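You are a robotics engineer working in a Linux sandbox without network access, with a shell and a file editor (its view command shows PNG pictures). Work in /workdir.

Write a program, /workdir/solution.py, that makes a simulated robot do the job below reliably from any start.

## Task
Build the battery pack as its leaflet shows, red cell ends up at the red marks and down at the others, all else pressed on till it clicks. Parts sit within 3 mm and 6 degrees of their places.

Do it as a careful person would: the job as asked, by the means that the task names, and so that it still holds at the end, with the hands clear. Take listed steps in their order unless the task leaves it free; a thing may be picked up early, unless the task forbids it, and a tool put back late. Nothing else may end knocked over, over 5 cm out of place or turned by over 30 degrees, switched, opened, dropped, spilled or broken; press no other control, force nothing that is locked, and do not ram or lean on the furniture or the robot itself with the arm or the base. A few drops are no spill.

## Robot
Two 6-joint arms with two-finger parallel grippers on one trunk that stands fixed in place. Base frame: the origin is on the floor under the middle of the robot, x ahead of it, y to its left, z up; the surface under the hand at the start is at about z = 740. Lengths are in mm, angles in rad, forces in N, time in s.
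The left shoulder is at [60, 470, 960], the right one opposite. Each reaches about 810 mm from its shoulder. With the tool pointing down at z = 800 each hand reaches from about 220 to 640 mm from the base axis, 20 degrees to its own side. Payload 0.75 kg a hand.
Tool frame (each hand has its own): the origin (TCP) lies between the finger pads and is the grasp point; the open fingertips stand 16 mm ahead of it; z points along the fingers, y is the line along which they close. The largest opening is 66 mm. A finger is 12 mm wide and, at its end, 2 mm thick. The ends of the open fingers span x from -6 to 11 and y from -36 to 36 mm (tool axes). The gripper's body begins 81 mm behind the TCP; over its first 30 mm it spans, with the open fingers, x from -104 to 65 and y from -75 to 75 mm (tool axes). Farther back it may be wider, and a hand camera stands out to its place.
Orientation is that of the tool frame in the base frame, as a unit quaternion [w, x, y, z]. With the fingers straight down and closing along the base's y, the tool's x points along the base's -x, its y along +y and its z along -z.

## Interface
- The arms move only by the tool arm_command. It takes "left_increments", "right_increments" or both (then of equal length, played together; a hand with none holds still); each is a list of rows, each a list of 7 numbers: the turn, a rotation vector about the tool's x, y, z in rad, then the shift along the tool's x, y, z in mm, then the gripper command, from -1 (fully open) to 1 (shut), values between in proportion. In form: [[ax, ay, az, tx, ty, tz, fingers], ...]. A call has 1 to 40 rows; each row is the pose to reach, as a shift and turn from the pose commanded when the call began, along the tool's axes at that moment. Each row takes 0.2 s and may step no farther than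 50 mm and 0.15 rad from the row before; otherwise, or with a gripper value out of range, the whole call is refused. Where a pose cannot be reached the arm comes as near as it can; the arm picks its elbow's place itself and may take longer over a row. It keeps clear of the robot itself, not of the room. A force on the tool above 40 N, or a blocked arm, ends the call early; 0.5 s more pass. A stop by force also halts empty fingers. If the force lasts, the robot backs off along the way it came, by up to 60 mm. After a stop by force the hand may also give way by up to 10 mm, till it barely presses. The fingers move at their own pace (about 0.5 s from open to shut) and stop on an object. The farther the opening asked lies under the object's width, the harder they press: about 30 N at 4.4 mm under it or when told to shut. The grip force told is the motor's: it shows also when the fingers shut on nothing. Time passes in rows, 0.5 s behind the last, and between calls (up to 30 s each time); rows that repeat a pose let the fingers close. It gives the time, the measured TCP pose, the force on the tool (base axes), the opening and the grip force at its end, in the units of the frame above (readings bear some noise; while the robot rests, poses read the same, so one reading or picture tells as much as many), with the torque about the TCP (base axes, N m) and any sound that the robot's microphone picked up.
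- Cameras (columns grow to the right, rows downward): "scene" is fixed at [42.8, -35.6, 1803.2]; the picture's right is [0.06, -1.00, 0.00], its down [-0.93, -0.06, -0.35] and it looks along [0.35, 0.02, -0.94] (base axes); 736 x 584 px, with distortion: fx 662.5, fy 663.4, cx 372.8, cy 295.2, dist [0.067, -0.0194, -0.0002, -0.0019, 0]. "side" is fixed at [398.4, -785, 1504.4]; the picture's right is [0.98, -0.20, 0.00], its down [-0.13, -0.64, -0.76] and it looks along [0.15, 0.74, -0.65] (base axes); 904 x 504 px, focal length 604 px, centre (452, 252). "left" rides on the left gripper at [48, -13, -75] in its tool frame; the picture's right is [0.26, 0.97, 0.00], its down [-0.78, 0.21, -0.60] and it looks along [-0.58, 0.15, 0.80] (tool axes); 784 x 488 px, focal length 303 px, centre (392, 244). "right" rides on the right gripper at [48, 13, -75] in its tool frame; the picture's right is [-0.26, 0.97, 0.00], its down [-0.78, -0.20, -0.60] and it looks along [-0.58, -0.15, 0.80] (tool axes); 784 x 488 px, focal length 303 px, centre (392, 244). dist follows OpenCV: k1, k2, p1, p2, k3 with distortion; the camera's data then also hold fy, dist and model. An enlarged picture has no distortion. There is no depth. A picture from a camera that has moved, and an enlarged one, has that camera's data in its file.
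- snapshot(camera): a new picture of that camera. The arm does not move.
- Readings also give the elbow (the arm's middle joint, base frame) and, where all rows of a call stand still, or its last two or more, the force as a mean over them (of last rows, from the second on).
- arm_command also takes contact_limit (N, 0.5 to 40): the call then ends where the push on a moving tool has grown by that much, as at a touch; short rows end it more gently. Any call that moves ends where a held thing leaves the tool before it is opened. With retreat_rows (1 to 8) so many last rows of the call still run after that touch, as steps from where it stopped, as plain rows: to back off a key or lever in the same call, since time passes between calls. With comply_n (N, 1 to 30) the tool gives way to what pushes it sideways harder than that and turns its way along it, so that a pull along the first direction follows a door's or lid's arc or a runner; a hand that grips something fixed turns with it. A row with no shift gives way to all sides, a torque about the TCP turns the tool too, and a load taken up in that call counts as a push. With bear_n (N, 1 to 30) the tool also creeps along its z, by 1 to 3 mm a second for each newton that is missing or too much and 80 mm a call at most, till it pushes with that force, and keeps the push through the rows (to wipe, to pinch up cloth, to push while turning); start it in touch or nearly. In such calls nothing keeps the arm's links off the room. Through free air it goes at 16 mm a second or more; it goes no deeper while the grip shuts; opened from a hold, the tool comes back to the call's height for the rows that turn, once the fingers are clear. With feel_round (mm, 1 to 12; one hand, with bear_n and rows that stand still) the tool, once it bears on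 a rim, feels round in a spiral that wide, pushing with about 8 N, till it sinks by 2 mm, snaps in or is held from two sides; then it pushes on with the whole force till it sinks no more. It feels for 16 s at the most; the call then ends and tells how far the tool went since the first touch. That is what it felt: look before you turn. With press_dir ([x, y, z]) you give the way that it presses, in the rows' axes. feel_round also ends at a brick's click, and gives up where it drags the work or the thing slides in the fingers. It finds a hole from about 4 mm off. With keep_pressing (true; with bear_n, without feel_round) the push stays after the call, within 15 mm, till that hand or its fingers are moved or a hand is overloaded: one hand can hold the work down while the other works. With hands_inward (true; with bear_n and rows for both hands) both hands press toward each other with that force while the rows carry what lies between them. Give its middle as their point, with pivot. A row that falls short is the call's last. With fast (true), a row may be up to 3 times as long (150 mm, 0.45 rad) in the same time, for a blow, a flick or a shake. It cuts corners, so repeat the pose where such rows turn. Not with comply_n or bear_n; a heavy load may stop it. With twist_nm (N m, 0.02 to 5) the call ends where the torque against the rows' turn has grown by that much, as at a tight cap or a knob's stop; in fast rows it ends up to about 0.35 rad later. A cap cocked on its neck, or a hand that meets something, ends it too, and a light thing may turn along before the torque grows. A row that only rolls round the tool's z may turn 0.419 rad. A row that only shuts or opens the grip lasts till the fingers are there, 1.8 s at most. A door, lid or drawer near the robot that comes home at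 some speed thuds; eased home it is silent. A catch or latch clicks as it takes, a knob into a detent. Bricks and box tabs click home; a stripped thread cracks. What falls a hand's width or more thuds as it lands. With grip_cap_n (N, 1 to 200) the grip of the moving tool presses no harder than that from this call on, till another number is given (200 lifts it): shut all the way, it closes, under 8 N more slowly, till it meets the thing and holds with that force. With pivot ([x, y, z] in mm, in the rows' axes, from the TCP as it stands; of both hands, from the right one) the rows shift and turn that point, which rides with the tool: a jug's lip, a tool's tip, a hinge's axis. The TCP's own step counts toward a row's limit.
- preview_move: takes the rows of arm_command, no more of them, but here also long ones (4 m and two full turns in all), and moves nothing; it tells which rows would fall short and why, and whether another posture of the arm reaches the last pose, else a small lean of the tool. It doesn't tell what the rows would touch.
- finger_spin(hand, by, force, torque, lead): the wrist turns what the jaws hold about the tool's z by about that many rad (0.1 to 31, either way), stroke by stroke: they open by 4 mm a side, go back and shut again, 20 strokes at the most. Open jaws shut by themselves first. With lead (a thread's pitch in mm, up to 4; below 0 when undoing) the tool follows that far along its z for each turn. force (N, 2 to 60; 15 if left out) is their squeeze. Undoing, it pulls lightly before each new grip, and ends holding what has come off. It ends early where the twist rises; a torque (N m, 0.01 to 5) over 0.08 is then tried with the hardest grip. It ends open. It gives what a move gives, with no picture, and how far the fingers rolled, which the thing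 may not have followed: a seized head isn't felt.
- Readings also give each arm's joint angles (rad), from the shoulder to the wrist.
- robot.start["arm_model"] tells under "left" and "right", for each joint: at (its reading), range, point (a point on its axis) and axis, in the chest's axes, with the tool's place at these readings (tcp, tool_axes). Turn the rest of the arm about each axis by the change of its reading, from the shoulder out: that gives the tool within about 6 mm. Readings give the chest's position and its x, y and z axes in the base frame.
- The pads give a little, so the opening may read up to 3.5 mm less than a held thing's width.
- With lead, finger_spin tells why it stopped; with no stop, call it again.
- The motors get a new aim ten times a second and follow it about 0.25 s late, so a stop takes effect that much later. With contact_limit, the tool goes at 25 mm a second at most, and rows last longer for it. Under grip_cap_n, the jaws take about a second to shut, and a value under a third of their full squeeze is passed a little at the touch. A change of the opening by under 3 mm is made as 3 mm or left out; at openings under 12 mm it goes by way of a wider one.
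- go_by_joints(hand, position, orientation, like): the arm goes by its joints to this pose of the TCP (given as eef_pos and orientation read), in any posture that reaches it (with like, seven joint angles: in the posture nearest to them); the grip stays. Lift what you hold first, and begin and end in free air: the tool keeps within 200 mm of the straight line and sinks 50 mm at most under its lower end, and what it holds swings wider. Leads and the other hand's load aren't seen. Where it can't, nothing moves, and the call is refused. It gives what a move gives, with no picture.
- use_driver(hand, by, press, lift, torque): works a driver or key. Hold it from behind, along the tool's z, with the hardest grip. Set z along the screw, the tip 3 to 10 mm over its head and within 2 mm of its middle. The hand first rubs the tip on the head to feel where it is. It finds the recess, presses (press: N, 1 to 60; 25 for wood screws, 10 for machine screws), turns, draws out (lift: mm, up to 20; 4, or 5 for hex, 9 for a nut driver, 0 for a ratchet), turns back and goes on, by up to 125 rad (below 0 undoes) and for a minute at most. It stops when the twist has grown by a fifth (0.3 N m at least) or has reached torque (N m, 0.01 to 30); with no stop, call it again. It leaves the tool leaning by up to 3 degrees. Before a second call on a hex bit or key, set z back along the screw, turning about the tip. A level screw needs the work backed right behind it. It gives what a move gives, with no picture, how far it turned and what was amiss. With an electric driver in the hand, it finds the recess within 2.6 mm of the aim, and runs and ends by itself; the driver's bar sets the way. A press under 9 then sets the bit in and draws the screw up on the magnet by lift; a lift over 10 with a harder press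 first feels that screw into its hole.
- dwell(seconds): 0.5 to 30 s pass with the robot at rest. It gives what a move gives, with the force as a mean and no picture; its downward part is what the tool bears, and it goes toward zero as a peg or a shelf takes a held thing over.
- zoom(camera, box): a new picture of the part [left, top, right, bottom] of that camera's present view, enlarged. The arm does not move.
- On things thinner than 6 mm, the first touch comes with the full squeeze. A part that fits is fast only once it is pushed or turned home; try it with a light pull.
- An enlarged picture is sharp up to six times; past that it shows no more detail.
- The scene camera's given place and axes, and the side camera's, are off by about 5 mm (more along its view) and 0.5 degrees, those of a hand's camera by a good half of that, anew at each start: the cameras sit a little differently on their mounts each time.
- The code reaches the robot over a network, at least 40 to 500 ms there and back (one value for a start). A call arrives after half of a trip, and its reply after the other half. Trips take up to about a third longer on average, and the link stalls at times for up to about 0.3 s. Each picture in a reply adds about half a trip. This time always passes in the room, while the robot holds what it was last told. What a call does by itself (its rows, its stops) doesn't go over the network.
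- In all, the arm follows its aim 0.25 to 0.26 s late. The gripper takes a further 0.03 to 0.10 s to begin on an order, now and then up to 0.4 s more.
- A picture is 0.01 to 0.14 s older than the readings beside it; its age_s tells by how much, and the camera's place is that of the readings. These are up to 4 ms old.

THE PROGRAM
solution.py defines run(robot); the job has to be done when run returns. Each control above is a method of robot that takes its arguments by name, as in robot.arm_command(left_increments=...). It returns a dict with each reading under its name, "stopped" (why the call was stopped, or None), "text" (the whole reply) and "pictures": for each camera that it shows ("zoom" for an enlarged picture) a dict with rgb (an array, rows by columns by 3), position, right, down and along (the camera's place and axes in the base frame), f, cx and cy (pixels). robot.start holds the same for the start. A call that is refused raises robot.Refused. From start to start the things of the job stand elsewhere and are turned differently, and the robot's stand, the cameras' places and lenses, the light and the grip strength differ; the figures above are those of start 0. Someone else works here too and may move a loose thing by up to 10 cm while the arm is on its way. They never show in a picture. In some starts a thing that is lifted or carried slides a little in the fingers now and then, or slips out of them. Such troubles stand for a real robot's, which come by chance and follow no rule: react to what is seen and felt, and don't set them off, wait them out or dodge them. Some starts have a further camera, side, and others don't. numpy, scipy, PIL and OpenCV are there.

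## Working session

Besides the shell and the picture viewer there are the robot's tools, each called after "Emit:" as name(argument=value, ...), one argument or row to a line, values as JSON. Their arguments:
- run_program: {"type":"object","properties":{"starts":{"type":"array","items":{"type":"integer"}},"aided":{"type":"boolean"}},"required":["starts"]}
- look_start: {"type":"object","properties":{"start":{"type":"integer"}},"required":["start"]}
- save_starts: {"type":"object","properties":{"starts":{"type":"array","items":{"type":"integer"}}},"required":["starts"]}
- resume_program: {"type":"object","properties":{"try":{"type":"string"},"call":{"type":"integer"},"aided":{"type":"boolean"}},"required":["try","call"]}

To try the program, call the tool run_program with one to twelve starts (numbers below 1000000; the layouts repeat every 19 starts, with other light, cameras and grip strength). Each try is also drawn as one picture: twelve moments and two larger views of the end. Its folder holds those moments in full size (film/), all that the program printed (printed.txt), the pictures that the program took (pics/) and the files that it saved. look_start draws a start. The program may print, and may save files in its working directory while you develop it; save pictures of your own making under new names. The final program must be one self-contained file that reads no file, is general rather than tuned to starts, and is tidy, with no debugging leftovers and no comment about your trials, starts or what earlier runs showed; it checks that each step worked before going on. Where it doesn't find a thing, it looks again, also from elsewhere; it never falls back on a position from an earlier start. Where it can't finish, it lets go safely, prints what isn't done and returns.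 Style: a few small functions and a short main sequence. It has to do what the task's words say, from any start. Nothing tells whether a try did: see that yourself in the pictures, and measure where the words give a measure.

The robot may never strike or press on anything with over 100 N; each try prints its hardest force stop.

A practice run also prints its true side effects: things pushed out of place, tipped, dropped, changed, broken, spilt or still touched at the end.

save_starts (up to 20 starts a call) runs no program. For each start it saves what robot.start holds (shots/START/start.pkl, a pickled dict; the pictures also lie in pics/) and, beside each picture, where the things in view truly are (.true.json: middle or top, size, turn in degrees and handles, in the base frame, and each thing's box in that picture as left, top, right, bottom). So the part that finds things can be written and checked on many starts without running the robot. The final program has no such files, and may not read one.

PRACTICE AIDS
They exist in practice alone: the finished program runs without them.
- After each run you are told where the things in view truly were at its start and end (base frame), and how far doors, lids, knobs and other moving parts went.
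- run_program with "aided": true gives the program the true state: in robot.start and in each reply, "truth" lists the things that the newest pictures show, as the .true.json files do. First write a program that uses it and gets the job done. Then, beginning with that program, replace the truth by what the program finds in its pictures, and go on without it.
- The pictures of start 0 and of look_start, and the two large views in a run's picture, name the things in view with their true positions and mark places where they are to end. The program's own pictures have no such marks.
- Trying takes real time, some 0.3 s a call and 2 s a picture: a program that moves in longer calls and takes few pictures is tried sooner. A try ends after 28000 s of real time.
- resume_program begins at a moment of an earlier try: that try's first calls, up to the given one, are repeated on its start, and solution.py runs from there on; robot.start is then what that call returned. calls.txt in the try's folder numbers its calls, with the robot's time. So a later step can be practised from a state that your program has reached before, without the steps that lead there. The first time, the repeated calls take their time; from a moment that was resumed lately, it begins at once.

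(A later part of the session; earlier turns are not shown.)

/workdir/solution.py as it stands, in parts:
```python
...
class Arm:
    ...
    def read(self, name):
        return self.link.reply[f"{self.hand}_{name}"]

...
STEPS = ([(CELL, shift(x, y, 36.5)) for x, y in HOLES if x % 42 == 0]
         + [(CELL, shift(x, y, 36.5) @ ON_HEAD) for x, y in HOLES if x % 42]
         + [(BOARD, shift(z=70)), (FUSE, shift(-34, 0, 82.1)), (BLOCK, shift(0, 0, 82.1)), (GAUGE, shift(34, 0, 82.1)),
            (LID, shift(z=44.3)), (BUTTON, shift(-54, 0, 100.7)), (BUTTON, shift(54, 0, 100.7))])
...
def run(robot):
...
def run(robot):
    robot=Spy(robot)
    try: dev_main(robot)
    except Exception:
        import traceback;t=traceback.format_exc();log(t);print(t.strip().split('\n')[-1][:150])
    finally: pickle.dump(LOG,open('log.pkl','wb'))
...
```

```bash
cd /workdir; cat src/d_scene.py src/f_plan.py; for f in src/*.py; do echo "$f: head[$(head -3 $f | cut -c1-20 | tr '\n' '|')] tail[$(tail -3 $f | cut -c1-20 | tr '\n' '|')]"; done
```

```text
# ---------------------------------------------------------------- the table, as the scene camera shows it

# log red/green, log blue/green and log brightness, each against the mat's, and their spreads
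COLOURS = dict(mat=(0, 0, -.1, .09, .08, .3), wood=(.38, -.4, 0, .07, .09, .25), white=(.22, -.15, .48, .06, .07, .2),
               black=(.22, -.12, -.65, .06, .07, .45), yellow=(.38, -.88, .05, .12, .2, .4),
               green=(-.45, -.4, -.4, .25, .15, .35), red=(1.2, -.15, -.3, .35, .15, .35))
GRID = np.stack(np.meshgrid(np.arange(170., 800, 2), np.arange(-520., 520, 2), indexing="ij"), -1)
TRUNK = np.float32(np.where(abs(GRID[..., 1]) < 370, 852 * (GRID[..., 0] < 180), 900 * (GRID[..., 0] < 190)))
RAIL, FIXTURE = 22, 20  # how high the tray's end rails and its rings and stands are, over the mat
RING = rod((34, 0), (34, FIXTURE), n=12)
STANDS = row(box(10, 56, -BOARD.stand, 0), (36,), (-36,))


def cell_of(points):
    """Where points lie in the grid of the height maps."""
    return ((np.asarray(points)[..., :2] - GRID[0, 0]) / 2 + .5).astype(int).clip(0, np.array(GRID.shape[:2]) - 1)


def heights_at(heights, points):
    at = cell_of(points)
    return heights[at[..., 0], at[..., 1]]


def with_shape(heights, shape):
    """A height map with a shape put on it."""
    heights = heights.copy()
    for corners, _, _ in shape.solids:
        layer = cv2.fillConvexPoly(np.zeros_like(heights), cv2.convexHull(cell_of(corners)[:, ::-1].astype(np.int32)),
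                                   float(corners[:, 2].max()))
        np.maximum(heights, layer, out=heights)
    return heights


def grown(image, radius):
    return cv2.dilate(image, cv2.getStructuringElement(cv2.MORPH_ELLIPSE, (2 * radius + 1,) * 2))


def opened(mask, size):
    return cv2.morphologyEx(mask.astype(np.uint8), cv2.MORPH_OPEN, np.ones((size, size)))


def hull_of(mask, least):
    """The convex hull round all patches of a mask that have so many pixels."""
    _, labels, stats, _ = cv2.connectedComponentsWithStats(mask)
    points = cv2.findNonZero(mask * (stats[labels, cv2.CC_STAT_AREA] >= least))
    return np.zeros_like(mask) if points is None else cv2.fillConvexPoly(np.zeros_like(mask), cv2.convexHull(points), 1)


def panorama(robot):
    """The work area in one picture, put together from enlarged ones."""
    whole = View(robot.snapshot(camera="scene")["pictures"]["scene"])
    uv = whole.project(list(itertools.product((220, 730), (-450, 450), (TABLE, TABLE + 80))))
    low, high, tile = uv.min(0).clip(0), uv.max(0).clip(None, whole.size), whole.size // 4
    counts = np.ceil((high - low - 6) / (tile - 6)).astype(int)
    corners = itertools.product(*(np.linspace(a, b, n).astype(int) for a, b, n in zip(low, high - tile, counts)))
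    return stitch([robot.zoom(camera="scene", box=np.r_[corner, corner + tile].tolist())["pictures"]["zoom"]
                   for corner in corners])


def stitch(tiles):
    f = tiles[0]["f"]
    spans = np.array([(np.outer((0, 1), tile["rgb"].shape[1::-1]) - (tile["cx"], tile["cy"])) * f / tile["f"] for tile in tiles])
    low = spans.min((0, 1))
    width, height = (spans.max((0, 1)) - low).astype(int)
    rgb = np.full((height, width, 3), 110, np.uint8)
    for tile, span in zip(tiles, spans):
        k = f / tile["f"]
        cv2.warpAffine(tile["rgb"], np.c_[k * np.eye(2), span[0] - low + (k - 1) / 2], (width, height), rgb,
                       cv2.INTER_LINEAR, cv2.BORDER_TRANSPARENT)
    return dict(tiles[0], rgb=rgb, cx=-low[0], cy=-low[1])


def colour_odds(rgb, mat):
    """For each colour, how likely each pixel has it."""
    middles, spreads = np.split(np.float32(list(COLOURS.values()))[..., None], 2, 1)
    odds = np.empty((len(COLOURS),) + rgb.shape[:2], np.float16)
    for i, line in enumerate(cv2.blur(rgb, (3, 3))):
        r, g, b = np.log((line + np.float32(10)) / np.float32(mat + 10)).T
        traits = np.array([r - g, b - g, ((r + g + b) / 3).clip(-1)])
        likely = (1 + (((traits - middles) / spreads) ** 2).sum(1) / 6) ** -4
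        odds[:, i] = likely / (likely.sum(0) + .005)
    return dict(zip(COLOURS, odds))


def level(T):
    """The nearest pose that stands on the mat."""
    return pose(Z * twist(T)[2], (*T[:2, 3], MAT))


def shapes(things):
    return sum((thing.shape() for thing in things), NOTHING)


class Thing:
    """A part and its pose. It is perched when it was last seen loose on the pack."""

    def __init__(self, kind, T):
        self.kind, self.T, self.spotted, self.perched = kind, T, T, False

    def shape(self):
        return self.kind.shape.at(self.T)

    def middle(self):
        return apply(self.T, self.kind.middle)

    def top(self):
        return np.r_[self.middle()[:2], apply(self.T, self.kind.corners)[:, 2].max()]

    def was_at(self, point):
        """Whether it was first or last seen over this point."""
        return any(norm((apply(T, self.kind.middle) - point)[:2]) < 15 for T in (self.spotted, self.T))


class Survey:
    """One look over the table: the ground, the fixtures on it, and a search for parts."""

    def __init__(self, picture, correction):
        self.see(View(picture, correction @ camera_pose(picture)))
        odds = colour_odds(self.plan(self.view.rgb, MAT), self.mat_colour)
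        _, labels, stats, _ = cv2.connectedComponentsWithStats(opened(odds["mat"] > .6, 3))
        middle, size, angle = cv2.minAreaRect(GRID[labels == 1 + stats[1:, cv2.CC_STAT_AREA].argmax()].astype(np.float32))
        tray = pose(Z * (angle + 90 * (size[0] < size[1])) * DEG, (*middle, 0))
        self.ground = with_shape(np.full(GRID.shape[:2], TABLE, np.float32), box(max(size), min(size) + 4, 0, MAT).at(tray))
        rails = row(box(14, min(size) + 8, 0, MAT + RAIL), (max(size) / 2 + 6,), (-max(size) / 2 - 6,))
        wood = opened(colour_odds(self.plan(self.view.rgb, MAT + FIXTURE / 2), self.mat_colour)["wood"] > .5, 2)
        wood = cv2.morphologyEx(wood, cv2.MORPH_CLOSE, np.ones((7, 7))) * (-grown(-self.ground, 10) == MAT)
        leaflet = hull_of(opened(odds["white"] > .5, 2) * (self.ground == TABLE) * (GRID[..., 0] > middle[0]), 400)
        self.fixed = with_shape(np.maximum(self.ground + FIXTURE * wood + 4 * np.cumsum(leaflet, 0, np.float32), TRUNK), rails.at(tray))
        dark = (odds["black"] + odds["mat"] > .4) & (self.ground == TABLE)
        self.table = (leaflet + opened(dark, 20) == 0) & (abs(GRID[..., 0] - 480) < 240) & (abs(GRID[..., 1] - middle[1]) < max(size) / 2 + 110)

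    def see(self, view):
        """Search in this view from now on."""
        self.view, self.cover = view, view.screen
        plan = self.plan(view.rgb, MAT).astype(float)
        self.mat_colour = np.median(plan[(plan[..., 2] > 1.15 * plan[..., 0]) & (plan[..., 1] > 1.1 * plan[..., 0])], 0)
        self.odds = colour_odds(view.rgb, self.mat_colour)

    def plan(self, image, height):
        """The picture laid onto the grid at some height."""
        points = np.dstack([GRID, np.full(GRID.shape[:2], height)])
        return cv2.remap(cv2.blur(image, (3, 3)), self.view.project(points).astype(np.float32), None, cv2.INTER_LINEAR)

    def blobs(self, kind, taken, count):
        """The likeliest places of patches with the kind's colour and size."""
        patch = np.vstack([corners for corners, _, colour in kind.shape.solids if colour == kind.colour])
        size = np.sort(np.ptp(patch, axis=0))
        height = MAT + size[1] / 2
        tint = np.float32(self.odds[kind.colour]) + np.float32(self.odds["red"]) * (kind is CELL)
        odds = -grown(-grown(self.plan(tint * ~taken, height) * self.table, 1), 1)
        inner, outer = (cv2.blur(odds, (int(n) // 2 | 1,) * 2) for n in (.8 * size[1], 1.5 * size[2] + 10))
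        score = inner - outer
        tops = np.argwhere((score >= grown(score, int(size[1] / 3))) & (score > .1))
        tops = tops[np.argsort(-score[tuple(tops.T)])[:count]]
        return [np.r_[GRID[i, j], height] for i, j in tops], patch.mean(0)

    def colour_match(self, thing, taken):
        """How well the picture has the thing's colours inside its outline, and not around it."""
        view, shape = self.view.around(thing.middle(), norm(thing.kind.size)), thing.shape()
        u, v = (self.view.centre - view.centre).round().astype(int)
        window = np.s_[v:v + view.size[1], u:u + view.size[0]]
        canvas, free = view.paint(shape), ~taken[window]
        shares = [self.odds[colour][window][(canvas == i) & free] for i, (_, _, colour) in enumerate(shape.solids) if colour]
        sizes = np.sqrt([share.size for share in shares]) + 1e-6
        inside = sum(share.sum(dtype=float) / size for share, size in zip(shares, sizes)) / sizes.sum()
        inside *= min(2.5 * free[canvas >= 0].sum() / ((canvas >= 0).sum() + 1), 1)
        rim = (grown(np.uint8(canvas >= 0), 7) > grown(np.uint8(canvas >= 0), 2)) & free
        return max(inside - self.odds[thing.kind.colour][window][rim].sum(dtype=float) / (rim.sum() + 1), 0)

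    def examine(self, kind, point, anchor, taken):
        """The best score and resting pose for a part whose anchor shows at this point; it may score better as leaning."""
        def rated(T, quality):
            return 2 * np.sqrt(quality * self.colour_match(Thing(kind, T), taken)), T

        view, results = self.view.around(point, norm(kind.size) + 15), []
        for rest in kind.rests:
            guesses = []
            for turn in yaws(kind, rest):
                T = kind.lying(turn, *point[:2], heights_at(self.ground, point) + kind.stand)
                at = apply(T, anchor)
                guesses.append(pose(at=view.cast(view.project(point), at[2]) - at) @ T)
            results += [rated(*fit) for fit in match_resting(view, kind.shape, guesses, 5 + kind.size.max() / 3, 1)]
        score, T = max(results, key=lambda result: result[0])
        if kind.small and .65 < score < 1.2:
            score = max(score, rated(*best_fit(match_leaning(view, Thing(kind, T))))[0] - .08)
        return score, T

    def find(self, kind, count, others, doubts=(), least=.8):
        """Up to count parts of a kind that are not among the other things, the clearest first.

        Doubts are things that did not stand up to a closer look.
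        """
        found, known = [], {}
        while len(found) < count:
            there = shapes(others + found)
            self.view.screen, filled = self.cover + there, with_shape(0 * self.ground, there)
            taken = grown(self.view.paint(self.view.screen), 3) >= 0
            points, anchor = self.blobs(kind, taken, 8)
            best, thing = least, None
            for point in map(tuple, points):
                if point not in known:
                    known[point] = self.examine(kind, np.array(point), anchor, taken)
                score, T = known[point]
                score -= .2 * sum(doubt.was_at(apply(T, kind.middle)) for doubt in doubts)
                if score > best and not heights_at(filled, apply(T, kind.core)).any():
                    best, thing = score, Thing(kind, T)
                if best > 1.2:
                    break
            if not thing:
                break
            found.append(thing)
            known = {point: result for point, result in known.items() if norm(point - thing.middle()) > 60}
        self.view.screen = self.cover
        return found


def yaws(kind, rest, step=0):
    """The turns about the vertical that a part lying this way may have, so many degrees apart."""
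    alike = len(kind.turns) if abs(rest[2, 2]) > .9 else 1
    return [pose(Z * a) @ rest for a in np.arange(0, 2 * np.pi / alike, (step or (15 if kind.size.max() < 100 else 5)) * DEG)]


def match_resting(view, shape, guesses, radius, give):
    """Fit the best few guesses for a resting shape; give is how unsure its height and tilt are."""
    info = spread(np.array([give, give, 10]), np.array([5, 5, give]))
    return [refine([view], shape, T, T, info)[:2] for T in sweep([view], shape, guesses, radius, 3)]


def match_leaning(view, thing):
    """Fit guesses for a part that leans on something: a small one may be turned any way."""
    kind, middle = thing.kind, thing.middle()
    count, share = (2000, 1) if kind.size.max() < 70 else (200, .08)
    guesses = [pose(turn, middle) @ pose(at=-middle) @ thing.T for turn in share * Rotation.random(count, 0).as_rotvec()]
    return [refine([view], kind.shape, T, T, spread(15, 8), (4, 2.5, 1.6, 1, .6, .4))[:2]
            for T in sweep([view], kind.shape, guesses, 15, count // 40)]
# ---------------------------------------------------------------- choosing grips

PLAY = 4  # how far each open finger stands off the part
NEVER = -np.inf


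def raised(T, height):
    T = np.array(T)
    T[..., 2, 3] += height
    return T


@functools.cache
def finger_points(width):
    shut, wide = fingers(width), fingers(min(width + 2 * PLAY, 66))
    points = np.vstack([shut.edges[::2, :3], wide.edges[::2, :3]])
    return np.vstack([points[points[:, 2] > 8], points[points[:, 2] <= 8][::3], wide.corners()])


def overhead(tools, kind, grips, ceiling):
    """The tool poses, raised till hand and part are clear of everything on the table."""
    parts = tools @ inv(grips)
    lowest = np.minimum((BODY @ tools[..., 2, :3, None])[..., 0].min(-1) + tools[..., 2, 3],
                        (kind.corners @ parts[..., 2, :3, None])[..., 0].min(-1) + parts[..., 2, 3])
    return raised(tools, (ceiling - lowest).clip(20))


class Options:
    """Poses of a part at one end of a move, with a score for each arm, pose and grip.

    Gaps tell how far over a pose the fingers have to stay.
    """

    def __init__(self, kind, poses, scores, gaps):
        self.kind, self.poses, self.scores, self.gaps = kind, poses, scores, gaps

    def best(self):
        """The best score for each arm and grip."""
        return self.scores.max(1)

    def joined(self, other, count):
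        """For each of so many places, the best score of a move between it and the other end."""
        return (self.scores + other.best()[:, None]).max((0, 2)).reshape(count, -1).max(1)


class Room:
    """What is in the way of a hand, as height maps with narrow and wide margins, and the tool poses that failed."""

    def __init__(self, arms, heights, failed=()):
        self.arms, self.heights, self.failed = arms, heights, failed
        self.ceiling = heights[abs(GRID[..., 0] - 415) < 215].max() + 22
        self.narrow, self.fair, self.wide = (grown(heights, r) for r in (1, 3, 8))

    def rate(self, kind, places, wanted=True, slack=0, margin=.08):
        """The options for holding a part at any of these places."""
        poses = (np.reshape(places, (-1, 1, 4, 4)) @ kind.turns).reshape(-1, 4, 4)
        tools = poses[:, None] @ kind.grips
        scores, gaps = np.full((len(self.arms),) + tools.shape[:2], NEVER), np.zeros(tools.shape[:2])
        usable = wanted & (tools[..., 2, 2] < -.12 - margin) & (abs(tools[..., 2, 1]) < (.14 if kind is CELL else .6))
        for width in np.unique(kind.widths):
            index = np.argwhere(usable & (kind.widths == width))
            T = tools[tuple(index.T)]
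            above = overhead(T, kind, kind.grips[index[:, 1]], self.ceiling)
            ease = np.array([np.minimum(arm.ease(T, margin), arm.ease(above, margin) + .15)
                             - 9 * (abs(arm.inverse(T)[0] - arm.inverse(above)[0]).max(-1) > 1.2) for arm in self.arms])
            keep = ease.max(0) > 0
            index, T, ease, points = index[keep], T[keep], ease[:, keep], finger_points(width)
            gap = (1 - np.minimum(clearance(T, points, self.narrow), clearance(T, BODY, self.fair) - 4)).clip(0)
            keep = gap <= slack
            index, T, ease, gap = index[keep], raised(T[keep], gap[keep]), ease[:, keep], gap[keep]
            score = (1.5 * np.sqrt(ease.clip(0)) - gap / 15 - .5 * T[:, 2, 2] - 3 * T[:, 2, 1] ** 2 + kind.merits[index[:, 1]]
                     + clearance(T, points, self.fair).clip(-6, 3) / 8 + clearance(T, BODY, self.wide).clip(-10, 25) / 35)
            for F in self.failed:
                alike = (((T[:, :3, :3] * F[:3, :3]).sum((1, 2)) - 1) / 2).clip(0) ** 8
                score -= 1.5 * alike * (norm(T[:, :3, 3] - F[:3, 3], axis=1) < 30)
            scores[(slice(None), *index.T)] = np.where(ease > 0, score, NEVER)
            gaps[tuple(index.T)] = gap
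        return Options(kind, poses, scores, gaps)

    def ways_to_take(self, thing):
        """The options for taking a part up somehow, kept to the best few hundred grips."""
        for kind in (thing.kind, thing.kind.askew(thing.T)):
            scores = self.rate(kind, thing.T, margin=.025).best().max(0)
            if scores.max() > 2.2:
                break
        best = np.argsort(-scores)[:300]
        return self.rate(kind.held_by(kind.grips[best], kind.widths[best], kind.merits[best]), thing.T, margin=.025)

    def free_places(self, kind, barred):
        """For each way that a part may lie, the roomiest places on the mat: to the right, in the middle and to the left."""
        distance = 2 * cv2.distanceTransform(np.uint8((self.heights == MAT) & ~barred), cv2.DIST_L2, 5)
        spots, places = GRID[::6, ::6][distance[::6, ::6] > 10], []
        low, high = kind.corners.min(0), kind.corners.max(0)
        for turn in (turn for rest in kind.stable for turn in yaws(kind, rest, 30)):
            poses = np.array([kind.lying(turn, 0, 0, MAT)] * len(spots))
            poses[:, :2, 3] += spots
            room = clearance(np.diag([1, 1, 0, 1]) @ poses, lattice(*zip(low, high)), -distance)
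            for y in (-200, -30, 140):
                fit = (room > 10) & (abs(spots[:, 1] - y) < 90)
                if fit.any():
                    places.append(poses[fit][(room.clip(0, 45) - abs(spots[:, 0] - 410) / 8)[fit].argmax()])
        return places


class Plan:
    """An arm and its grip for one move, and the part's pose at both ends as that grip takes it."""

    def __init__(self, arms, thing, here, there, final=True):
        total = here.best() + there.best()
        a, g = np.unravel_index(total.argmax(), total.shape)
        i, j = here.scores[a, :, g].argmax(), there.scores[a, :, g].argmax()
        self.thing, self.final, self.score, self.arm = thing, final, total[a, g], arms[a]
        self.grip, self.width = here.kind.grips[g], here.kind.widths[g]
        self.start, self.end, self.gap = here.poses[i], there.poses[j], there.gaps[j, g]

    def tool(self):
        """The tool's pose at the end."""
        return self.end @ self.grip

    def nose(self):
        """The part's leading point, in the tool frame."""
        return apply(inv(self.tool()), [*self.end[:2, 3], apply(self.end, self.thing.kind.corners)[:, 2].min()])

    def height(self):
        """How high the part now is over its end."""
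        return -self.arm.miss(self.tool(), self.nose())[5]


def relay(thing, room, barred, there=None):
    """A move that lays a part down on a free place, where it can be taken up in a way that suits the options there."""
    here, places = room.ways_to_take(thing), np.array(room.free_places(thing.kind, barred) or [thing.T])
    inward, onward = (room.rate(end.kind, places, end.best().max(0) > NEVER).joined(end, len(places))
                      for end in (here, there or here))
    onward = onward.clip(0)
    best = (inward + onward + 2 * np.minimum(inward, onward)).argmax()
    plan = Plan(room.arms, thing, here, room.rate(here.kind, places[best]), False)
    plan.score = min(inward[best], onward[best]) - 2
    return plan
src/a_geom.py: head[import copy|import functools|import itertools|] tail[        t = -here / |        out |= np.wh|    return out|]
src/b_fit.py: head[||# ------------------|] tail[            total +=|    tops = np.argwhe|    return [pose(at=|]
src/c_parts.py: head[# ------------------||TABLE, MAT = 740, 75|] tail[           "yellow",|LID.merits += ((LID.|PARTS = LID, BOARD, |]
src/d_scene.py: head[# ------------------||# log red/green, log|] tail[    guesses = [pose(|    return [refine([|            for T in|]
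src/e_arm.py: head[# ------------------||UPPER, FORE, WRIST =|] tail[        if sum(shot.|            arms[0].|            raise Se|]
src/f_plan.py: head[# ------------------||PLAY = 4  # how far |] tail[    plan = Plan(room|    plan.score = min|    return plan|]
src/g_job.py: head[# ------------------||STEPS = ([(CELL, shi|] tail[    """The play of a|    leaning = [T @ p|    return leaning, |]
src/h_work.py: head[# ------------------||class Job(Bench):|] tail[        job.persist(|    except Setback:|        print("not d|]
```

```bash
cd /workdir; cat > final.py <<'E'
import glob
head='''"""Builds the battery pack: ten cells, the board, its three plugs, the lid and two buttons.

Parts are found by fitting their shapes to the pictures. The arms are first calibrated on the holder; each part is then
picked up, lined up over its seat by both hands' cameras, lowered, pressed till it clicks, and looked at once more.
The steps are listed in STEPS, and the main sequence is run(), at the end.
"""
'''
open('solution.py','w').write(head+'\n'+'\n\n\n'.join(open(f).read().strip('\n') for f in sorted(glob.glob('src/*.py')))+'\n')
E
python final.py; python -m py_compile solution.py; python - <<'E'
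import ast,re,collections
s=open('/workdir/solution.py').read();t=ast.parse(s)
names=collections.Counter(re.findall(r'[A-Za-z_]\w*',s))
print([n.name for n in ast.walk(t) if isinstance(n,(ast.FunctionDef,ast.ClassDef)) and names[n.name]<2])
print([x.id for n in t.body if isinstance(n,ast.Assign) for tt in n.targets for x in ast.walk(tt) if isinstance(x,ast.Name) and names[x.id]<2])
print(max(map(len,s.split('\n'))),len(s.split('\n')),re.findall(r'open\(|pickle|truth|imwrite',s))
ns={};exec(s,ns);print(len(ns['STEPS']))
E
cp -r src dev/src_ctx13b; cp solution.py dev/solution_038.py
```

```text
['__add__']
[]
144 1824 []
17
```

Emit:
run_program(
  starts=[159,171,174,175,176,177,178,179,180,181,184,186],
)

```text
start 159: the program ran to its end; ended at 1758 s after 1359 calls; force stops 0; side effects: none; picture: runs/038_start159/film.png
truly, at the start (base frame, mm): battery cell middle [609.0, 176.0, 783.0], turned -105.0 degrees; battery cell middle [556.0, 40.0, 783.0], turned -90.0 degrees; battery cell middle [449.0, 67.0, 783.0], turned -149.0 degrees; battery cell middle [496.0, 232.0, 783.0], turned -90.0 degrees; battery cell middle [580.0, 74.0, 783.0], turned 168.0 degrees; battery cell middle [521.0, 154.0, 783.0], turned -95.0 degrees; battery cell middle [556.0, 136.0, 783.0], turned -90.0 degrees; battery cell middle [486.0, 17.0, 783.0], turned -57.0 degrees; battery cell middle [556.0, 232.0, 783.0], turned -90.0 degrees; battery cell middle [453.0, 169.0, 783.0], turned 176.0 degrees; protection board middle [466.0, -270.0, 767.0], turned -90.0 degrees; blade fuse middle [600.0, 230.0, 756.0], turned 52.0 degrees; terminal block middle [398.0, -35.0, 765.0], turned -95.0 degrees; charge gauge middle [454.0, 104.0, 759.0], turned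 -72.0 degrees; battery lid middle [573.0, -273.0, 781.0], turned -74.0 degrees; release button middle [367.0, -83.0, 758.0], turned -138.0 degrees
truly, at the end (base frame, mm): battery cell middle [529.0, -119.0, 787.0], turned -158.0 degrees; battery cell middle [529.0, -99.0, 787.0], turned -35.0 degrees; battery cell middle [528.0, -35.0, 787.0], turned -108.0 degrees; battery cell middle [507.0, -57.0, 787.0], turned -32.0 degrees; battery cell middle [508.0, -120.0, 787.0], turned 112.0 degrees; battery cell middle [528.0, -77.0, 787.0], turned -177.0 degrees; battery cell middle [508.0, -99.0, 787.0], turned -146.0 degrees; battery cell middle [507.0, -36.0, 787.0], turned -85.0 degrees; battery cell middle [528.0, -56.0, 787.0], turned -31.0 degrees; battery cell middle [507.0, -78.0, 787.0], turned 106.0 degrees; protection board middle [518.0, -78.0, 827.0], turned -89.0 degrees; blade fuse middle [517.0, -44.0, 835.0], turned 92.0 degrees; terminal block middle [517.0, -78.0, 839.0], turned -89.0 degrees; charge gauge middle [519.0, -112.0, 839.0], turned -89.0 degrees; battery lid middle [518.0, -78.0, 825.0], turned -89.0 degrees; release button middle [517.0, -24.0, 853.0], turned -89.0 degrees

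start 171: the program ran to its end; ended at 1716 s after 1376 calls; force stops 0; side effects: none; picture: runs/038_start171/film.png
truly, at the start (base frame, mm): battery cell middle [578.0, 238.0, 783.0], turned -18.0 degrees; battery cell middle [556.0, 90.0, 783.0], turned -90.0 degrees; battery cell middle [473.0, 125.0, 783.0], turned 41.0 degrees; battery cell middle [496.0, 282.0, 783.0], turned -90.0 degrees; battery cell middle [654.0, 113.0, 749.0], turned -85.0 degrees; battery cell middle [466.0, 191.0, 783.0], turned 149.0 degrees; battery cell middle [556.0, 186.0, 783.0], turned -90.0 degrees; battery cell middle [496.0, 90.0, 783.0], turned -90.0 degrees; battery cell middle [556.0, 282.0, 783.0], turned -90.0 degrees; battery cell middle [456.0, 252.0, 783.0], turned -130.0 degrees; protection board middle [466.0, -220.0, 767.0], turned -90.0 degrees; blade fuse middle [605.0, -8.0, 756.0], turned 27.0 degrees; terminal block middle [313.0, 50.0, 765.0], turned 7.0 degrees; charge gauge middle [618.0, 199.0, 759.0], turned -11.0 degrees; battery lid middle [467.0, -336.0, 781.0], turned 4.0 degrees; release button middle [327.0, 94.0, 758.0], turned -164.0 degrees
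truly, at the end (base frame, mm): battery cell middle [501.0, 12.0, 787.0], turned -69.0 degrees; battery cell middle [522.0, -51.0, 787.0], turned -73.0 degrees; battery cell middle [500.0, -72.0, 787.0], turned -59.0 degrees; battery cell middle [500.0, -51.0, 787.0], turned 10.0 degrees; battery cell middle [521.0, -72.0, 787.0], turned -152.0 degrees; battery cell middle [500.0, -30.0, 787.0], turned 3.0 degrees; battery cell middle [501.0, -9.0, 787.0], turned -10.0 degrees; battery cell middle [521.0, -30.0, 787.0], turned -125.0 degrees; battery cell middle [522.0, -9.0, 787.0], turned 147.0 degrees; battery cell middle [522.0, 12.0, 787.0], turned 78.0 degrees; protection board middle [511.0, -30.0, 827.0], turned -90.0 degrees; blade fuse middle [511.0, 4.0, 836.0], turned -91.0 degrees; terminal block middle [511.0, -30.0, 839.0], turned 90.0 degrees; charge gauge middle [511.0, -64.0, 839.0], turned -91.0 degrees; battery lid middle [511.0, -30.0, 825.0], turned -91.0 degrees; release button middle [512.0, 24.0, 853.0], turned 89.0 degrees

start 174: the program ran to its end; ended at 1938 s after 1292 calls; force stops 0; side effects: none; picture: runs/038_start174/film.png
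truly, at the start (base frame, mm): battery cell middle [613.0, 259.0, 783.0], turned 37.0 degrees; battery cell middle [556.0, 90.0, 783.0], turned -90.0 degrees; battery cell middle [496.0, 138.0, 783.0], turned -90.0 degrees; battery cell middle [496.0, 282.0, 783.0], turned -90.0 degrees; battery cell middle [583.0, 124.0, 783.0], turned -161.0 degrees; battery cell middle [454.0, 217.0, 783.0], turned 82.0 degrees; battery cell middle [556.0, 186.0, 783.0], turned -90.0 degrees; battery cell middle [503.0, 60.0, 783.0], turned 11.0 degrees; battery cell middle [556.0, 282.0, 783.0], turned -90.0 degrees; battery cell middle [459.0, 265.0, 783.0], turned -135.0 degrees; protection board middle [466.0, -220.0, 767.0], turned -90.0 degrees; blade fuse middle [455.0, 72.0, 756.0], turned 89.0 degrees; terminal block middle [436.0, -32.0, 765.0], turned 139.0 degrees; charge gauge middle [627.0, 146.0, 756.0], turned 0.0 degrees; battery lid middle [534.0, -252.0, 781.0], turned 84.0 degrees; release button middle [419.0, 44.0, 758.0], turned 126.0 degrees
truly, at the end (base frame, mm): battery cell middle [525.0, -72.0, 787.0], turned 46.0 degrees; battery cell middle [525.0, -52.0, 787.0], turned -149.0 degrees; battery cell middle [505.0, 11.0, 787.0], turned -125.0 degrees; battery cell middle [525.0, -10.0, 787.0], turned 106.0 degrees; battery cell middle [503.0, -72.0, 787.0], turned -143.0 degrees; battery cell middle [526.0, 11.0, 787.0], turned -79.0 degrees; battery cell middle [504.0, -52.0, 787.0], turned -157.0 degrees; battery cell middle [525.0, -31.0, 787.0], turned 47.0 degrees; battery cell middle [504.0, -10.0, 787.0], turned 164.0 degrees; battery cell middle [504.0, -31.0, 787.0], turned 56.0 degrees; protection board middle [515.0, -30.0, 827.0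], turned -91.0 degrees; blade fuse middle [515.0, 4.0, 835.0], turned 88.0 degrees; terminal block middle [515.0, -31.0, 840.0], turned -92.0 degrees; charge gauge middle [514.0, -65.0, 839.0], turned -91.0 degrees; battery lid middle [515.0, -30.0, 825.0], turned -91.0 degrees; release button middle [514.0, -84.0, 853.0], turned -92.0 degrees
setback: the button is not where it was

start 175: the program ran to its end; ended at 1770 s after 1434 calls; force stops 0; side effects: none; picture: runs/038_start175/film.png
truly, at the start (base frame, mm): battery cell middle [556.0, 234.0, 783.0], turned -90.0 degrees; battery cell middle [556.0, 90.0, 783.0], turned -90.0 degrees; battery cell middle [496.0, 138.0, 783.0], turned -90.0 degrees; battery cell middle [496.0, 282.0, 783.0], turned -90.0 degrees; battery cell middle [556.0, 138.0, 783.0], turned -90.0 degrees; battery cell middle [520.0, 190.0, 783.0], turned -99.0 degrees; battery cell middle [556.0, 186.0, 783.0], turned -90.0 degrees; battery cell middle [396.0, 111.0, 783.0], turned -160.0 degrees; battery cell middle [556.0, 282.0, 783.0], turned -90.0 degrees; battery cell middle [459.0, 207.0, 783.0], turned -36.0 degrees; protection board middle [466.0, -220.0, 767.0], turned -90.0 degrees; blade fuse middle [614.0, 24.0, 756.0], turned 88.0 degrees; terminal block middle [433.0, -55.0, 765.0], turned -140.0 degrees; charge gauge middle [429.0, 19.0, 759.0], turned 40.0 degrees; battery lid middle [544.0, -290.0, 781.0], turned -76.0 degrees; release button middle [338.0, -310.0, 758.0], turned -121.0 degrees
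truly, at the end (base frame, mm): battery cell middle [496.0, -71.0, 787.0], turned -54.0 degrees; battery cell middle [518.0, -8.0, 787.0], turned -170.0 degrees; battery cell middle [497.0, 13.0, 787.0], turned -15.0 degrees; battery cell middle [497.0, -8.0, 787.0], turned 146.0 degrees; battery cell middle [517.0, -71.0, 787.0], turned -169.0 degrees; battery cell middle [517.0, -30.0, 787.0], turned 147.0 degrees; battery cell middle [496.0, -50.0, 787.0], turned -26.0 degrees; battery cell middle [518.0, 12.0, 787.0], turned 80.0 degrees; battery cell middle [517.0, -50.0, 787.0], turned 158.0 degrees; battery cell middle [496.0, -29.0, 787.0], turned 175.0 degrees; protection board middle [507.0, -29.0, 827.0], turned -91.0 degrees; blade fuse middle [507.0, 5.0, 835.0], turned 89.0 degrees; terminal block middle [507.0, -29.0, 839.0], turned -91.0 degrees; charge gauge middle [506.0, -63.0, 839.0], turned -91.0 degrees; battery lid middle [507.0, -29.0, 825.0], turned -91.0 degrees; release button middle [506.0, -83.0, 853.0], turned -91.0 degrees
setback: the button is gone

start 176: the program ran to its end; ended at 1995 s after 1579 calls; force stops 1, the hardest at 40 N; side effects: none; picture: runs/038_start176/film.png
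truly, at the start (base frame, mm): battery cell middle [538.0, 169.0, 783.0], turned -123.0 degrees; battery cell middle [556.0, 40.0, 783.0], turned -90.0 degrees; battery cell middle [459.0, 79.0, 783.0], turned -122.0 degrees; battery cell middle [496.0, 232.0, 783.0], turned -90.0 degrees; battery cell middle [556.0, 88.0, 783.0], turned -90.0 degrees; battery cell middle [496.0, 136.0, 783.0], turned -90.0 degrees; battery cell middle [556.0, 136.0, 783.0], turned -90.0 degrees; battery cell middle [397.0, 57.0, 783.0], turned 171.0 degrees; battery cell middle [556.0, 232.0, 783.0], turned -90.0 degrees; battery cell middle [496.0, 184.0, 783.0], turned -90.0 degrees; protection board middle [466.0, -270.0, 767.0], turned -90.0 degrees; blade fuse middle [394.0, 3.0, 756.0], turned -45.0 degrees; terminal block middle [322.0, -103.0, 765.0], turned -143.0 degrees; charge gauge middle [634.0, 227.0, 752.0], turned -84.0 degrees; battery lid middle [592.0, -204.0, 781.0], turned -83.0 degrees; release button middle [403.0, -76.0, 758.0], turned -45.0 degrees
truly, at the end (base frame, mm): battery cell middle [511.0, -39.0, 788.0], turned -94.0 degrees; battery cell middle [509.0, -60.0, 787.0], turned -37.0 degrees; battery cell middle [535.0, 1.0, 787.0], turned -111.0 degrees; battery cell middle [512.0, -18.0, 787.0], turned -5.0 degrees; battery cell middle [529.0, -82.0, 787.0], turned -155.0 degrees; battery cell middle [532.0, -41.0, 787.0], turned -128.0 degrees; battery cell middle [530.0, -62.0, 787.0], turned -82.0 degrees; battery cell middle [514.0, 3.0, 787.0], turned 152.0 degrees; battery cell middle [533.0, -20.0, 787.0], turned -36.0 degrees; battery cell middle [508.0, -81.0, 787.0], turned 155.0 degrees; protection board middle [522.0, -40.0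, 827.0], turned -94.0 degrees; blade fuse middle [524.0, -6.0, 835.0], turned 86.0 degrees; terminal block middle [522.0, -39.0, 840.0], turned 84.0 degrees; charge gauge middle [519.0, -74.0, 840.0], turned -95.0 degrees; battery lid middle [522.0, -40.0, 825.0], turned -94.0 degrees; release button middle [526.0, 14.0, 853.0], turned 86.0 degrees
setback: the fuse is not in its place
setback: the right arm was stopped on its way
setback: the fuse is not in the fingers
setback: the fuse is not in its place
setback: the lid is not in the fingers
setback: the button has slid too far in the fingers

start 177: the program ran to its end; ended at 2147 s after 1478 calls; force stops 0; side effects: none; picture: runs/038_start177/film.png
truly, at the start (base frame, mm): battery cell middle [655.0, 218.0, 749.0], turned 85.0 degrees; battery cell middle [556.0, 90.0, 783.0], turned -90.0 degrees; battery cell middle [496.0, 138.0, 783.0], turned -90.0 degrees; battery cell middle [496.0, 282.0, 783.0], turned -90.0 degrees; battery cell middle [670.0, 141.0, 749.0], turned 88.0 degrees; battery cell middle [462.0, 193.0, 783.0], turned -29.0 degrees; battery cell middle [556.0, 186.0, 783.0], turned -90.0 degrees; battery cell middle [463.0, 92.0, 783.0], turned -168.0 degrees; battery cell middle [556.0, 282.0, 783.0], turned -90.0 degrees; battery cell middle [496.0, 234.0, 783.0], turned -90.0 degrees; protection board middle [466.0, -220.0, 767.0], turned -90.0 degrees; blade fuse middle [614.0, 40.0, 756.0], turned -99.0 degrees; terminal block middle [320.0, 191.0, 765.0], turned 117.0 degrees; charge gauge middle [413.0, -3.0, 759.0], turned -61.0 degrees; battery lid middle [572.0, -300.0, 781.0], turned 104.0 degrees; release button middle [354.0, -241.0,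 758.0], turned -12.0 degrees
truly, at the end (base frame, mm): battery cell middle [502.0, -69.0, 787.0], turned -65.0 degrees; battery cell middle [523.0, -6.0, 787.0], turned -160.0 degrees; battery cell middle [503.0, -27.0, 787.0], turned -154.0 degrees; battery cell middle [502.0, -48.0, 787.0], turned -25.0 degrees; battery cell middle [523.0, -69.0, 787.0], turned 153.0 degrees; battery cell middle [524.0, -27.0, 787.0], turned -104.0 degrees; battery cell middle [523.0, -48.0, 787.0], turned -58.0 degrees; battery cell middle [524.0, 15.0, 787.0], turned 119.0 degrees; battery cell middle [503.0, -6.0, 787.0], turned -78.0 degrees; battery cell middle [503.0, 15.0, 787.0], turned -135.0 degrees; protection board middle [513.0, -27.0, 827.0], turned -90.0 degrees; blade fuse middle [513.0, 7.0, 835.0], turned 89.0 degrees; terminal block middle [513.0, -27.0, 839.0], turned -91.0 degrees; charge gauge middle [513.0, -61.0, 839.0], turned -89.0 degrees; battery lid middle [513.0, -27.0, 825.0], turned -91.0 degrees; release button middle [513.0, 27.0, 853.0], turned -90.0 degrees
setback: the lid has slid too far in the fingers

start 178: the program ran to its end; ended at 1642 s after 1314 calls; force stops 0; side effects: none; picture: runs/038_start178/film.png
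truly, at the start (base frame, mm): battery cell middle [609.0, 176.0, 783.0], turned -105.0 degrees; battery cell middle [556.0, 40.0, 783.0], turned -90.0 degrees; battery cell middle [449.0, 67.0, 783.0], turned -149.0 degrees; battery cell middle [496.0, 232.0, 783.0], turned -90.0 degrees; battery cell middle [580.0, 74.0, 783.0], turned 168.0 degrees; battery cell middle [521.0, 154.0, 783.0], turned -95.0 degrees; battery cell middle [556.0, 136.0, 783.0], turned -90.0 degrees; battery cell middle [486.0, 17.0, 783.0], turned -57.0 degrees; battery cell middle [556.0, 232.0, 783.0], turned -90.0 degrees; battery cell middle [453.0, 169.0, 783.0], turned 176.0 degrees; protection board middle [466.0, -270.0, 767.0], turned -90.0 degrees; blade fuse middle [600.0, 230.0, 756.0], turned 52.0 degrees; terminal block middle [398.0, -35.0, 765.0], turned -95.0 degrees; charge gauge middle [454.0, 104.0, 759.0], turned -72.0 degrees; battery lid middle [573.0, -273.0, 781.0], turned -74.0 degrees; release button middle [367.0, -83.0, 758.0], turned -138.0 degrees
truly, at the end (base frame, mm): battery cell middle [500.0, -121.0, 787.0], turned -91.0 degrees; battery cell middle [521.0, -100.0, 787.0], turned -34.0 degrees; battery cell middle [520.0, -38.0, 787.0], turned -101.0 degrees; battery cell middle [499.0, -58.0, 787.0], turned 13.0 degrees; battery cell middle [521.0, -122.0, 787.0], turned 43.0 degrees; battery cell middle [521.0, -80.0, 787.0], turned 179.0 degrees; battery cell middle [499.0, -100.0, 787.0], turned -47.0 degrees; battery cell middle [500.0, -38.0, 787.0], turned -84.0 degrees; battery cell middle [521.0, -59.0, 787.0], turned -18.0 degrees; battery cell middle [499.0, -80.0, 787.0], turned 92.0 degrees; protection board middle [510.0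, -80.0, 827.0], turned -90.0 degrees; blade fuse middle [510.0, -46.0, 835.0], turned 91.0 degrees; terminal block middle [510.0, -80.0, 839.0], turned -90.0 degrees; charge gauge middle [510.0, -114.0, 839.0], turned -91.0 degrees; battery lid middle [510.0, -80.0, 825.0], turned -90.0 degrees; release button middle [510.0, -134.0, 853.0], turned -91.0 degrees

start 179: the program ran to its end; ended at 1613 s after 1290 calls; force stops 0; side effects: none; picture: runs/038_start179/film.png
truly, at the start (base frame, mm): battery cell middle [598.0, 288.0, 783.0], turned 139.0 degrees; battery cell middle [556.0, 140.0, 783.0], turned -90.0 degrees; battery cell middle [515.0, 205.0, 783.0], turned 106.0 degrees; battery cell middle [496.0, 332.0, 783.0], turned -90.0 degrees; battery cell middle [584.0, 193.0, 783.0], turned 167.0 degrees; battery cell middle [471.0, 233.0, 783.0], turned 24.0 degrees; battery cell middle [556.0, 236.0, 783.0], turned -90.0 degrees; battery cell middle [450.0, 138.0, 783.0], turned -6.0 degrees; battery cell middle [556.0, 332.0, 783.0], turned -90.0 degrees; battery cell middle [496.0, 284.0, 783.0], turned -90.0 degrees; protection board middle [466.0, -170.0, 767.0], turned -90.0 degrees; blade fuse middle [293.0, -103.0, 750.0], turned -5.0 degrees; terminal block middle [355.0, 244.0, 765.0], turned 42.0 degrees; charge gauge middle [372.0, 356.0, 759.0], turned 88.0 degrees; battery lid middle [338.0, 3.0, 781.0], turned -108.0 degrees; release button middle [443.0, -10.0, 758.0], turned 134.0 degrees
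truly, at the end (base frame, mm): battery cell middle [501.0, 20.0, 787.0], turned 169.0 degrees; battery cell middle [521.0, -1.0, 787.0], turned -69.0 degrees; battery cell middle [522.0, 62.0, 787.0], turned 75.0 degrees; battery cell middle [501.0, 41.0, 787.0], turned 156.0 degrees; battery cell middle [501.0, 62.0, 787.0], turned -109.0 degrees; battery cell middle [521.0, -22.0, 787.0], turned 33.0 degrees; battery cell middle [522.0, 41.0, 787.0], turned -49.0 degrees; battery cell middle [500.0, -22.0, 787.0], turned 20.0 degrees; battery cell middle [500.0, -1.0, 787.0], turned -146.0 degrees; battery cell middle [521.0, 20.0, 787.0], turned -29.0 degrees; protection board middle [511.0, 20.0, 827.0], turned -91.0 degrees; blade fuse middle [512.0, 54.0, 835.0], turned -91.0 degrees; terminal block middle [511.0, 20.0, 839.0], turned 89.0 degrees; charge gauge middle [511.0, -14.0, 839.0], turned -93.0 degrees; battery lid middle [511.0, 20.0, 825.0], turned -90.0 degrees; release button middle [511.0, -34.0, 853.0], turned -90.0 degrees

start 180: the program ran to its end; ended at 1737 s after 1397 calls; force stops 0; side effects: none; picture: runs/038_start180/film.png
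truly, at the start (base frame, mm): battery cell middle [654.0, 224.0, 749.0], turned 94.0 degrees; battery cell middle [556.0, 90.0, 783.0], turned -90.0 degrees; battery cell middle [496.0, 138.0, 783.0], turned -90.0 degrees; battery cell middle [496.0, 282.0, 783.0], turned -90.0 degrees; battery cell middle [614.0, 109.0, 783.0], turned 149.0 degrees; battery cell middle [496.0, 186.0, 783.0], turned -90.0 degrees; battery cell middle [556.0, 186.0, 783.0], turned -90.0 degrees; battery cell middle [472.0, 62.0, 783.0], turned 118.0 degrees; battery cell middle [556.0, 282.0, 783.0], turned -90.0 degrees; battery cell middle [460.0, 238.0, 783.0], turned -2.0 degrees; protection board middle [466.0, -220.0, 767.0], turned -90.0 degrees; blade fuse middle [273.0, -211.0, 745.0], turned 1.0 degrees; terminal block middle [435.0, 301.0, 765.0], turned -67.0 degrees; charge gauge middle [578.0, 51.0, 759.0], turned -134.0 degrees; battery lid middle [566.0, -315.0, 781.0], turned -106.0 degrees; release button middle [277.0, -101.0, 747.0], turned 148.0 degrees
truly, at the end (base frame, mm): battery cell middle [526.0, -67.0, 787.0], turned -179.0 degrees; battery cell middle [526.0, -46.0, 787.0], turned -48.0 degrees; battery cell middle [505.0, -26.0, 787.0], turned -21.0 degrees; battery cell middle [526.0, -5.0, 787.0], turned -166.0 degrees; battery cell middle [505.0, -68.0, 787.0], turned 107.0 degrees; battery cell middle [525.0, 16.0, 787.0], turned 174.0 degrees; battery cell middle [504.0, -5.0, 787.0], turned -33.0 degrees; battery cell middle [504.0, 16.0, 787.0], turned 162.0 degrees; battery cell middle [505.0, -47.0, 787.0], turned -163.0 degrees; battery cell middle [525.0, -25.0, 787.0], turned -133.0 degrees; protection board middle [515.0, -26.0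, 827.0], turned -89.0 degrees; blade fuse middle [515.0, 8.0, 835.0], turned -87.0 degrees; terminal block middle [515.0, -26.0, 839.0], turned 91.0 degrees; charge gauge middle [515.0, -60.0, 839.0], turned -90.0 degrees; battery lid middle [515.0, -26.0, 825.0], turned -90.0 degrees; release button middle [515.0, -80.0, 853.0], turned 90.0 degrees
setback: the button is gone

start 181: the program ran to its end; ended at 1960 s after 1439 calls; force stops 0; side effects: none; picture: runs/038_start181/film.png
truly, at the start (base frame, mm): battery cell middle [530.0, 231.0, 783.0], turned 2.0 degrees; battery cell middle [556.0, 90.0, 783.0], turned -90.0 degrees; battery cell middle [496.0, 138.0, 783.0], turned -90.0 degrees; battery cell middle [496.0, 282.0, 783.0], turned -90.0 degrees; battery cell middle [556.0, 138.0, 783.0], turned -90.0 degrees; battery cell middle [461.0, 176.0, 783.0], turned 93.0 degrees; battery cell middle [556.0, 186.0, 783.0], turned -90.0 degrees; battery cell middle [410.0, 29.0, 783.0], turned -68.0 degrees; battery cell middle [556.0, 282.0, 783.0], turned -90.0 degrees; battery cell middle [496.0, 234.0, 783.0], turned -90.0 degrees; protection board middle [466.0, -220.0, 767.0], turned -90.0 degrees; blade fuse middle [412.0, 359.0, 745.0], turned -6.0 degrees; terminal block middle [329.0, 58.0, 765.0], turned -1.0 degrees; charge gauge middle [580.0, -28.0, 759.0], turned -118.0 degrees; battery lid middle [398.0, -56.0, 781.0], turned 166.0 degrees; release button middle [611.0, -91.0, 758.0], turned -81.0 degrees
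truly, at the end (base frame, mm): battery cell middle [504.0, -73.0, 787.0], turned 59.0 degrees; battery cell middle [525.0, -9.0, 787.0], turned -123.0 degrees; battery cell middle [504.0, -31.0, 787.0], turned -40.0 degrees; battery cell middle [525.0, -51.0, 787.0], turned 1.0 degrees; battery cell middle [525.0, -72.0, 787.0], turned -44.0 degrees; battery cell middle [525.0, -31.0, 787.0], turned 134.0 degrees; battery cell middle [504.0, -51.0, 787.0], turned -39.0 degrees; battery cell middle [505.0, 12.0, 787.0], turned -29.0 degrees; battery cell middle [504.0, -10.0, 787.0], turned -56.0 degrees; battery cell middle [525.0, 12.0, 787.0], turned -68.0 degrees; protection board middle [515.0, -30.0, 827.0], turned -91.0 degrees; blade fuse middle [515.0, 4.0, 835.0], turned 89.0 degrees; terminal block middle [515.0, -30.0, 839.0], turned 89.0 degrees; charge gauge middle [514.0, -64.0, 840.0], turned -91.0 degrees; battery lid middle [515.0, -30.0, 825.0], turned -90.0 degrees; release button middle [515.0, -84.0, 853.0], turned -90.0 degrees
setback: the gauge is gone
setback: the fingers do not get down to the gauge

start 184: the program ran to its end; ended at 1578 s after 1213 calls; force stops 0; side effects: none; picture: runs/038_start184/film.png
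truly, at the start (base frame, mm): battery cell middle [556.0, 234.0, 783.0], turned -90.0 degrees; battery cell middle [556.0, 90.0, 783.0], turned -90.0 degrees; battery cell middle [400.0, 142.0, 783.0], turned -161.0 degrees; battery cell middle [496.0, 282.0, 783.0], turned -90.0 degrees; battery cell middle [537.0, 151.0, 783.0], turned 48.0 degrees; battery cell middle [457.0, 202.0, 783.0], turned -169.0 degrees; battery cell middle [556.0, 186.0, 783.0], turned -90.0 degrees; battery cell middle [421.0, 57.0, 783.0], turned 115.0 degrees; battery cell middle [556.0, 282.0, 783.0], turned -90.0 degrees; battery cell middle [460.0, 254.0, 783.0], turned -177.0 degrees; protection board middle [466.0, -220.0, 767.0], turned -90.0 degrees; blade fuse middle [311.0, -29.0, 756.0], turned 163.0 degrees; terminal block middle [599.0, 45.0, 765.0], turned -71.0 degrees; charge gauge middle [354.0, -64.0, 759.0], turned -60.0 degrees; battery lid middle [582.0, -187.0, 781.0], turned -106.0 degrees; release button middle [279.0, 18.0, 749.0], turned -156.0 degrees
truly, at the end (base frame, mm): battery cell middle [521.0, 13.0, 787.0], turned -56.0 degrees; battery cell middle [521.0, -50.0, 787.0], turned -73.0 degrees; battery cell middle [521.0, -29.0, 787.0], turned 147.0 degrees; battery cell middle [521.0, -8.0, 787.0], turned 3.0 degrees; battery cell middle [500.0, -71.0, 787.0], turned 91.0 degrees; battery cell middle [500.0, -30.0, 787.0], turned -144.0 degrees; battery cell middle [500.0, -50.0, 787.0], turned -8.0 degrees; battery cell middle [500.0, 13.0, 787.0], turned 115.0 degrees; battery cell middle [500.0, -8.0, 787.0], turned 2.0 degrees; battery cell middle [521.0, -71.0, 787.0], turned 178.0 degrees; protection board middle [511.0, -29.0, 827.0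], turned -90.0 degrees; blade fuse middle [510.0, 5.0, 835.0], turned 89.0 degrees; terminal block middle [510.0, -29.0, 839.0], turned -90.0 degrees; charge gauge middle [510.0, -63.0, 839.0], turned -91.0 degrees; battery lid middle [511.0, -29.0, 825.0], turned -90.0 degrees; release button middle [511.0, 25.0, 853.0], turned -90.0 degrees
setback: the lid is gone
setback: the button has slid too far in the fingers

start 186: the program ran to its end; ended at 2046 s after 1395 calls; force stops 0; side effects: none; picture: runs/038_start186/film.png
truly, at the start (base frame, mm): battery cell middle [602.0, 259.0, 783.0], turned 87.0 degrees; battery cell middle [556.0, 90.0, 783.0], turned -90.0 degrees; battery cell middle [469.0, 153.0, 783.0], turned 114.0 degrees; battery cell middle [496.0, 282.0, 783.0], turned -90.0 degrees; battery cell middle [603.0, 157.0, 783.0], turned -52.0 degrees; battery cell middle [522.0, 189.0, 783.0], turned 170.0 degrees; battery cell middle [556.0, 186.0, 783.0], turned -90.0 degrees; battery cell middle [496.0, 90.0, 783.0], turned -90.0 degrees; battery cell middle [556.0, 282.0, 783.0], turned -90.0 degrees; battery cell middle [430.0, 221.0, 783.0], turned -160.0 degrees; protection board middle [466.0, -220.0, 767.0], turned -90.0 degrees; blade fuse middle [413.0, -234.0, 756.0], turned -30.0 degrees; terminal block middle [438.0, 309.0, 765.0], turned -12.0 degrees; charge gauge middle [592.0, 87.0, 759.0], turned 16.0 degrees; battery lid middle [362.0, 2.0, 781.0], turned 31.0 degrees; release button middle [311.0, -202.0, 758.0], turned -164.0 degrees
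truly, at the end (base frame, mm): battery cell middle [499.0, -28.0, 787.0], turned -21.0 degrees; battery cell middle [520.0, -7.0, 787.0], turned -39.0 degrees; battery cell middle [520.0, -28.0, 787.0], turned 20.0 degrees; battery cell middle [499.0, -49.0, 787.0], turned 159.0 degrees; battery cell middle [520.0, -70.0, 787.0], turned -150.0 degrees; battery cell middle [499.0, -70.0, 787.0], turned 88.0 degrees; battery cell middle [499.0, -7.0, 787.0], turned -19.0 degrees; battery cell middle [499.0, 14.0, 787.0], turned 2.0 degrees; battery cell middle [520.0, -49.0, 787.0], turned -81.0 degrees; battery cell middle [520.0, 13.0, 787.0], turned 101.0 degrees; protection board middle [509.0, -28.0, 827.0], turned -90.0 degrees; blade fuse middle [509.0, 6.0, 835.0], turned 90.0 degrees; terminal block middle [509.0, -28.0, 840.0], turned -90.0 degrees; charge gauge middle [509.0, -62.0, 838.0], turned -90.0 degrees; battery lid middle [509.0, -28.0, 825.0], turned -91.0 degrees; release button middle [510.0, 26.0, 853.0], turned -90.0 degrees
setback: the cell is not in the fingers
setback: the fingers do not get down to the gauge
```

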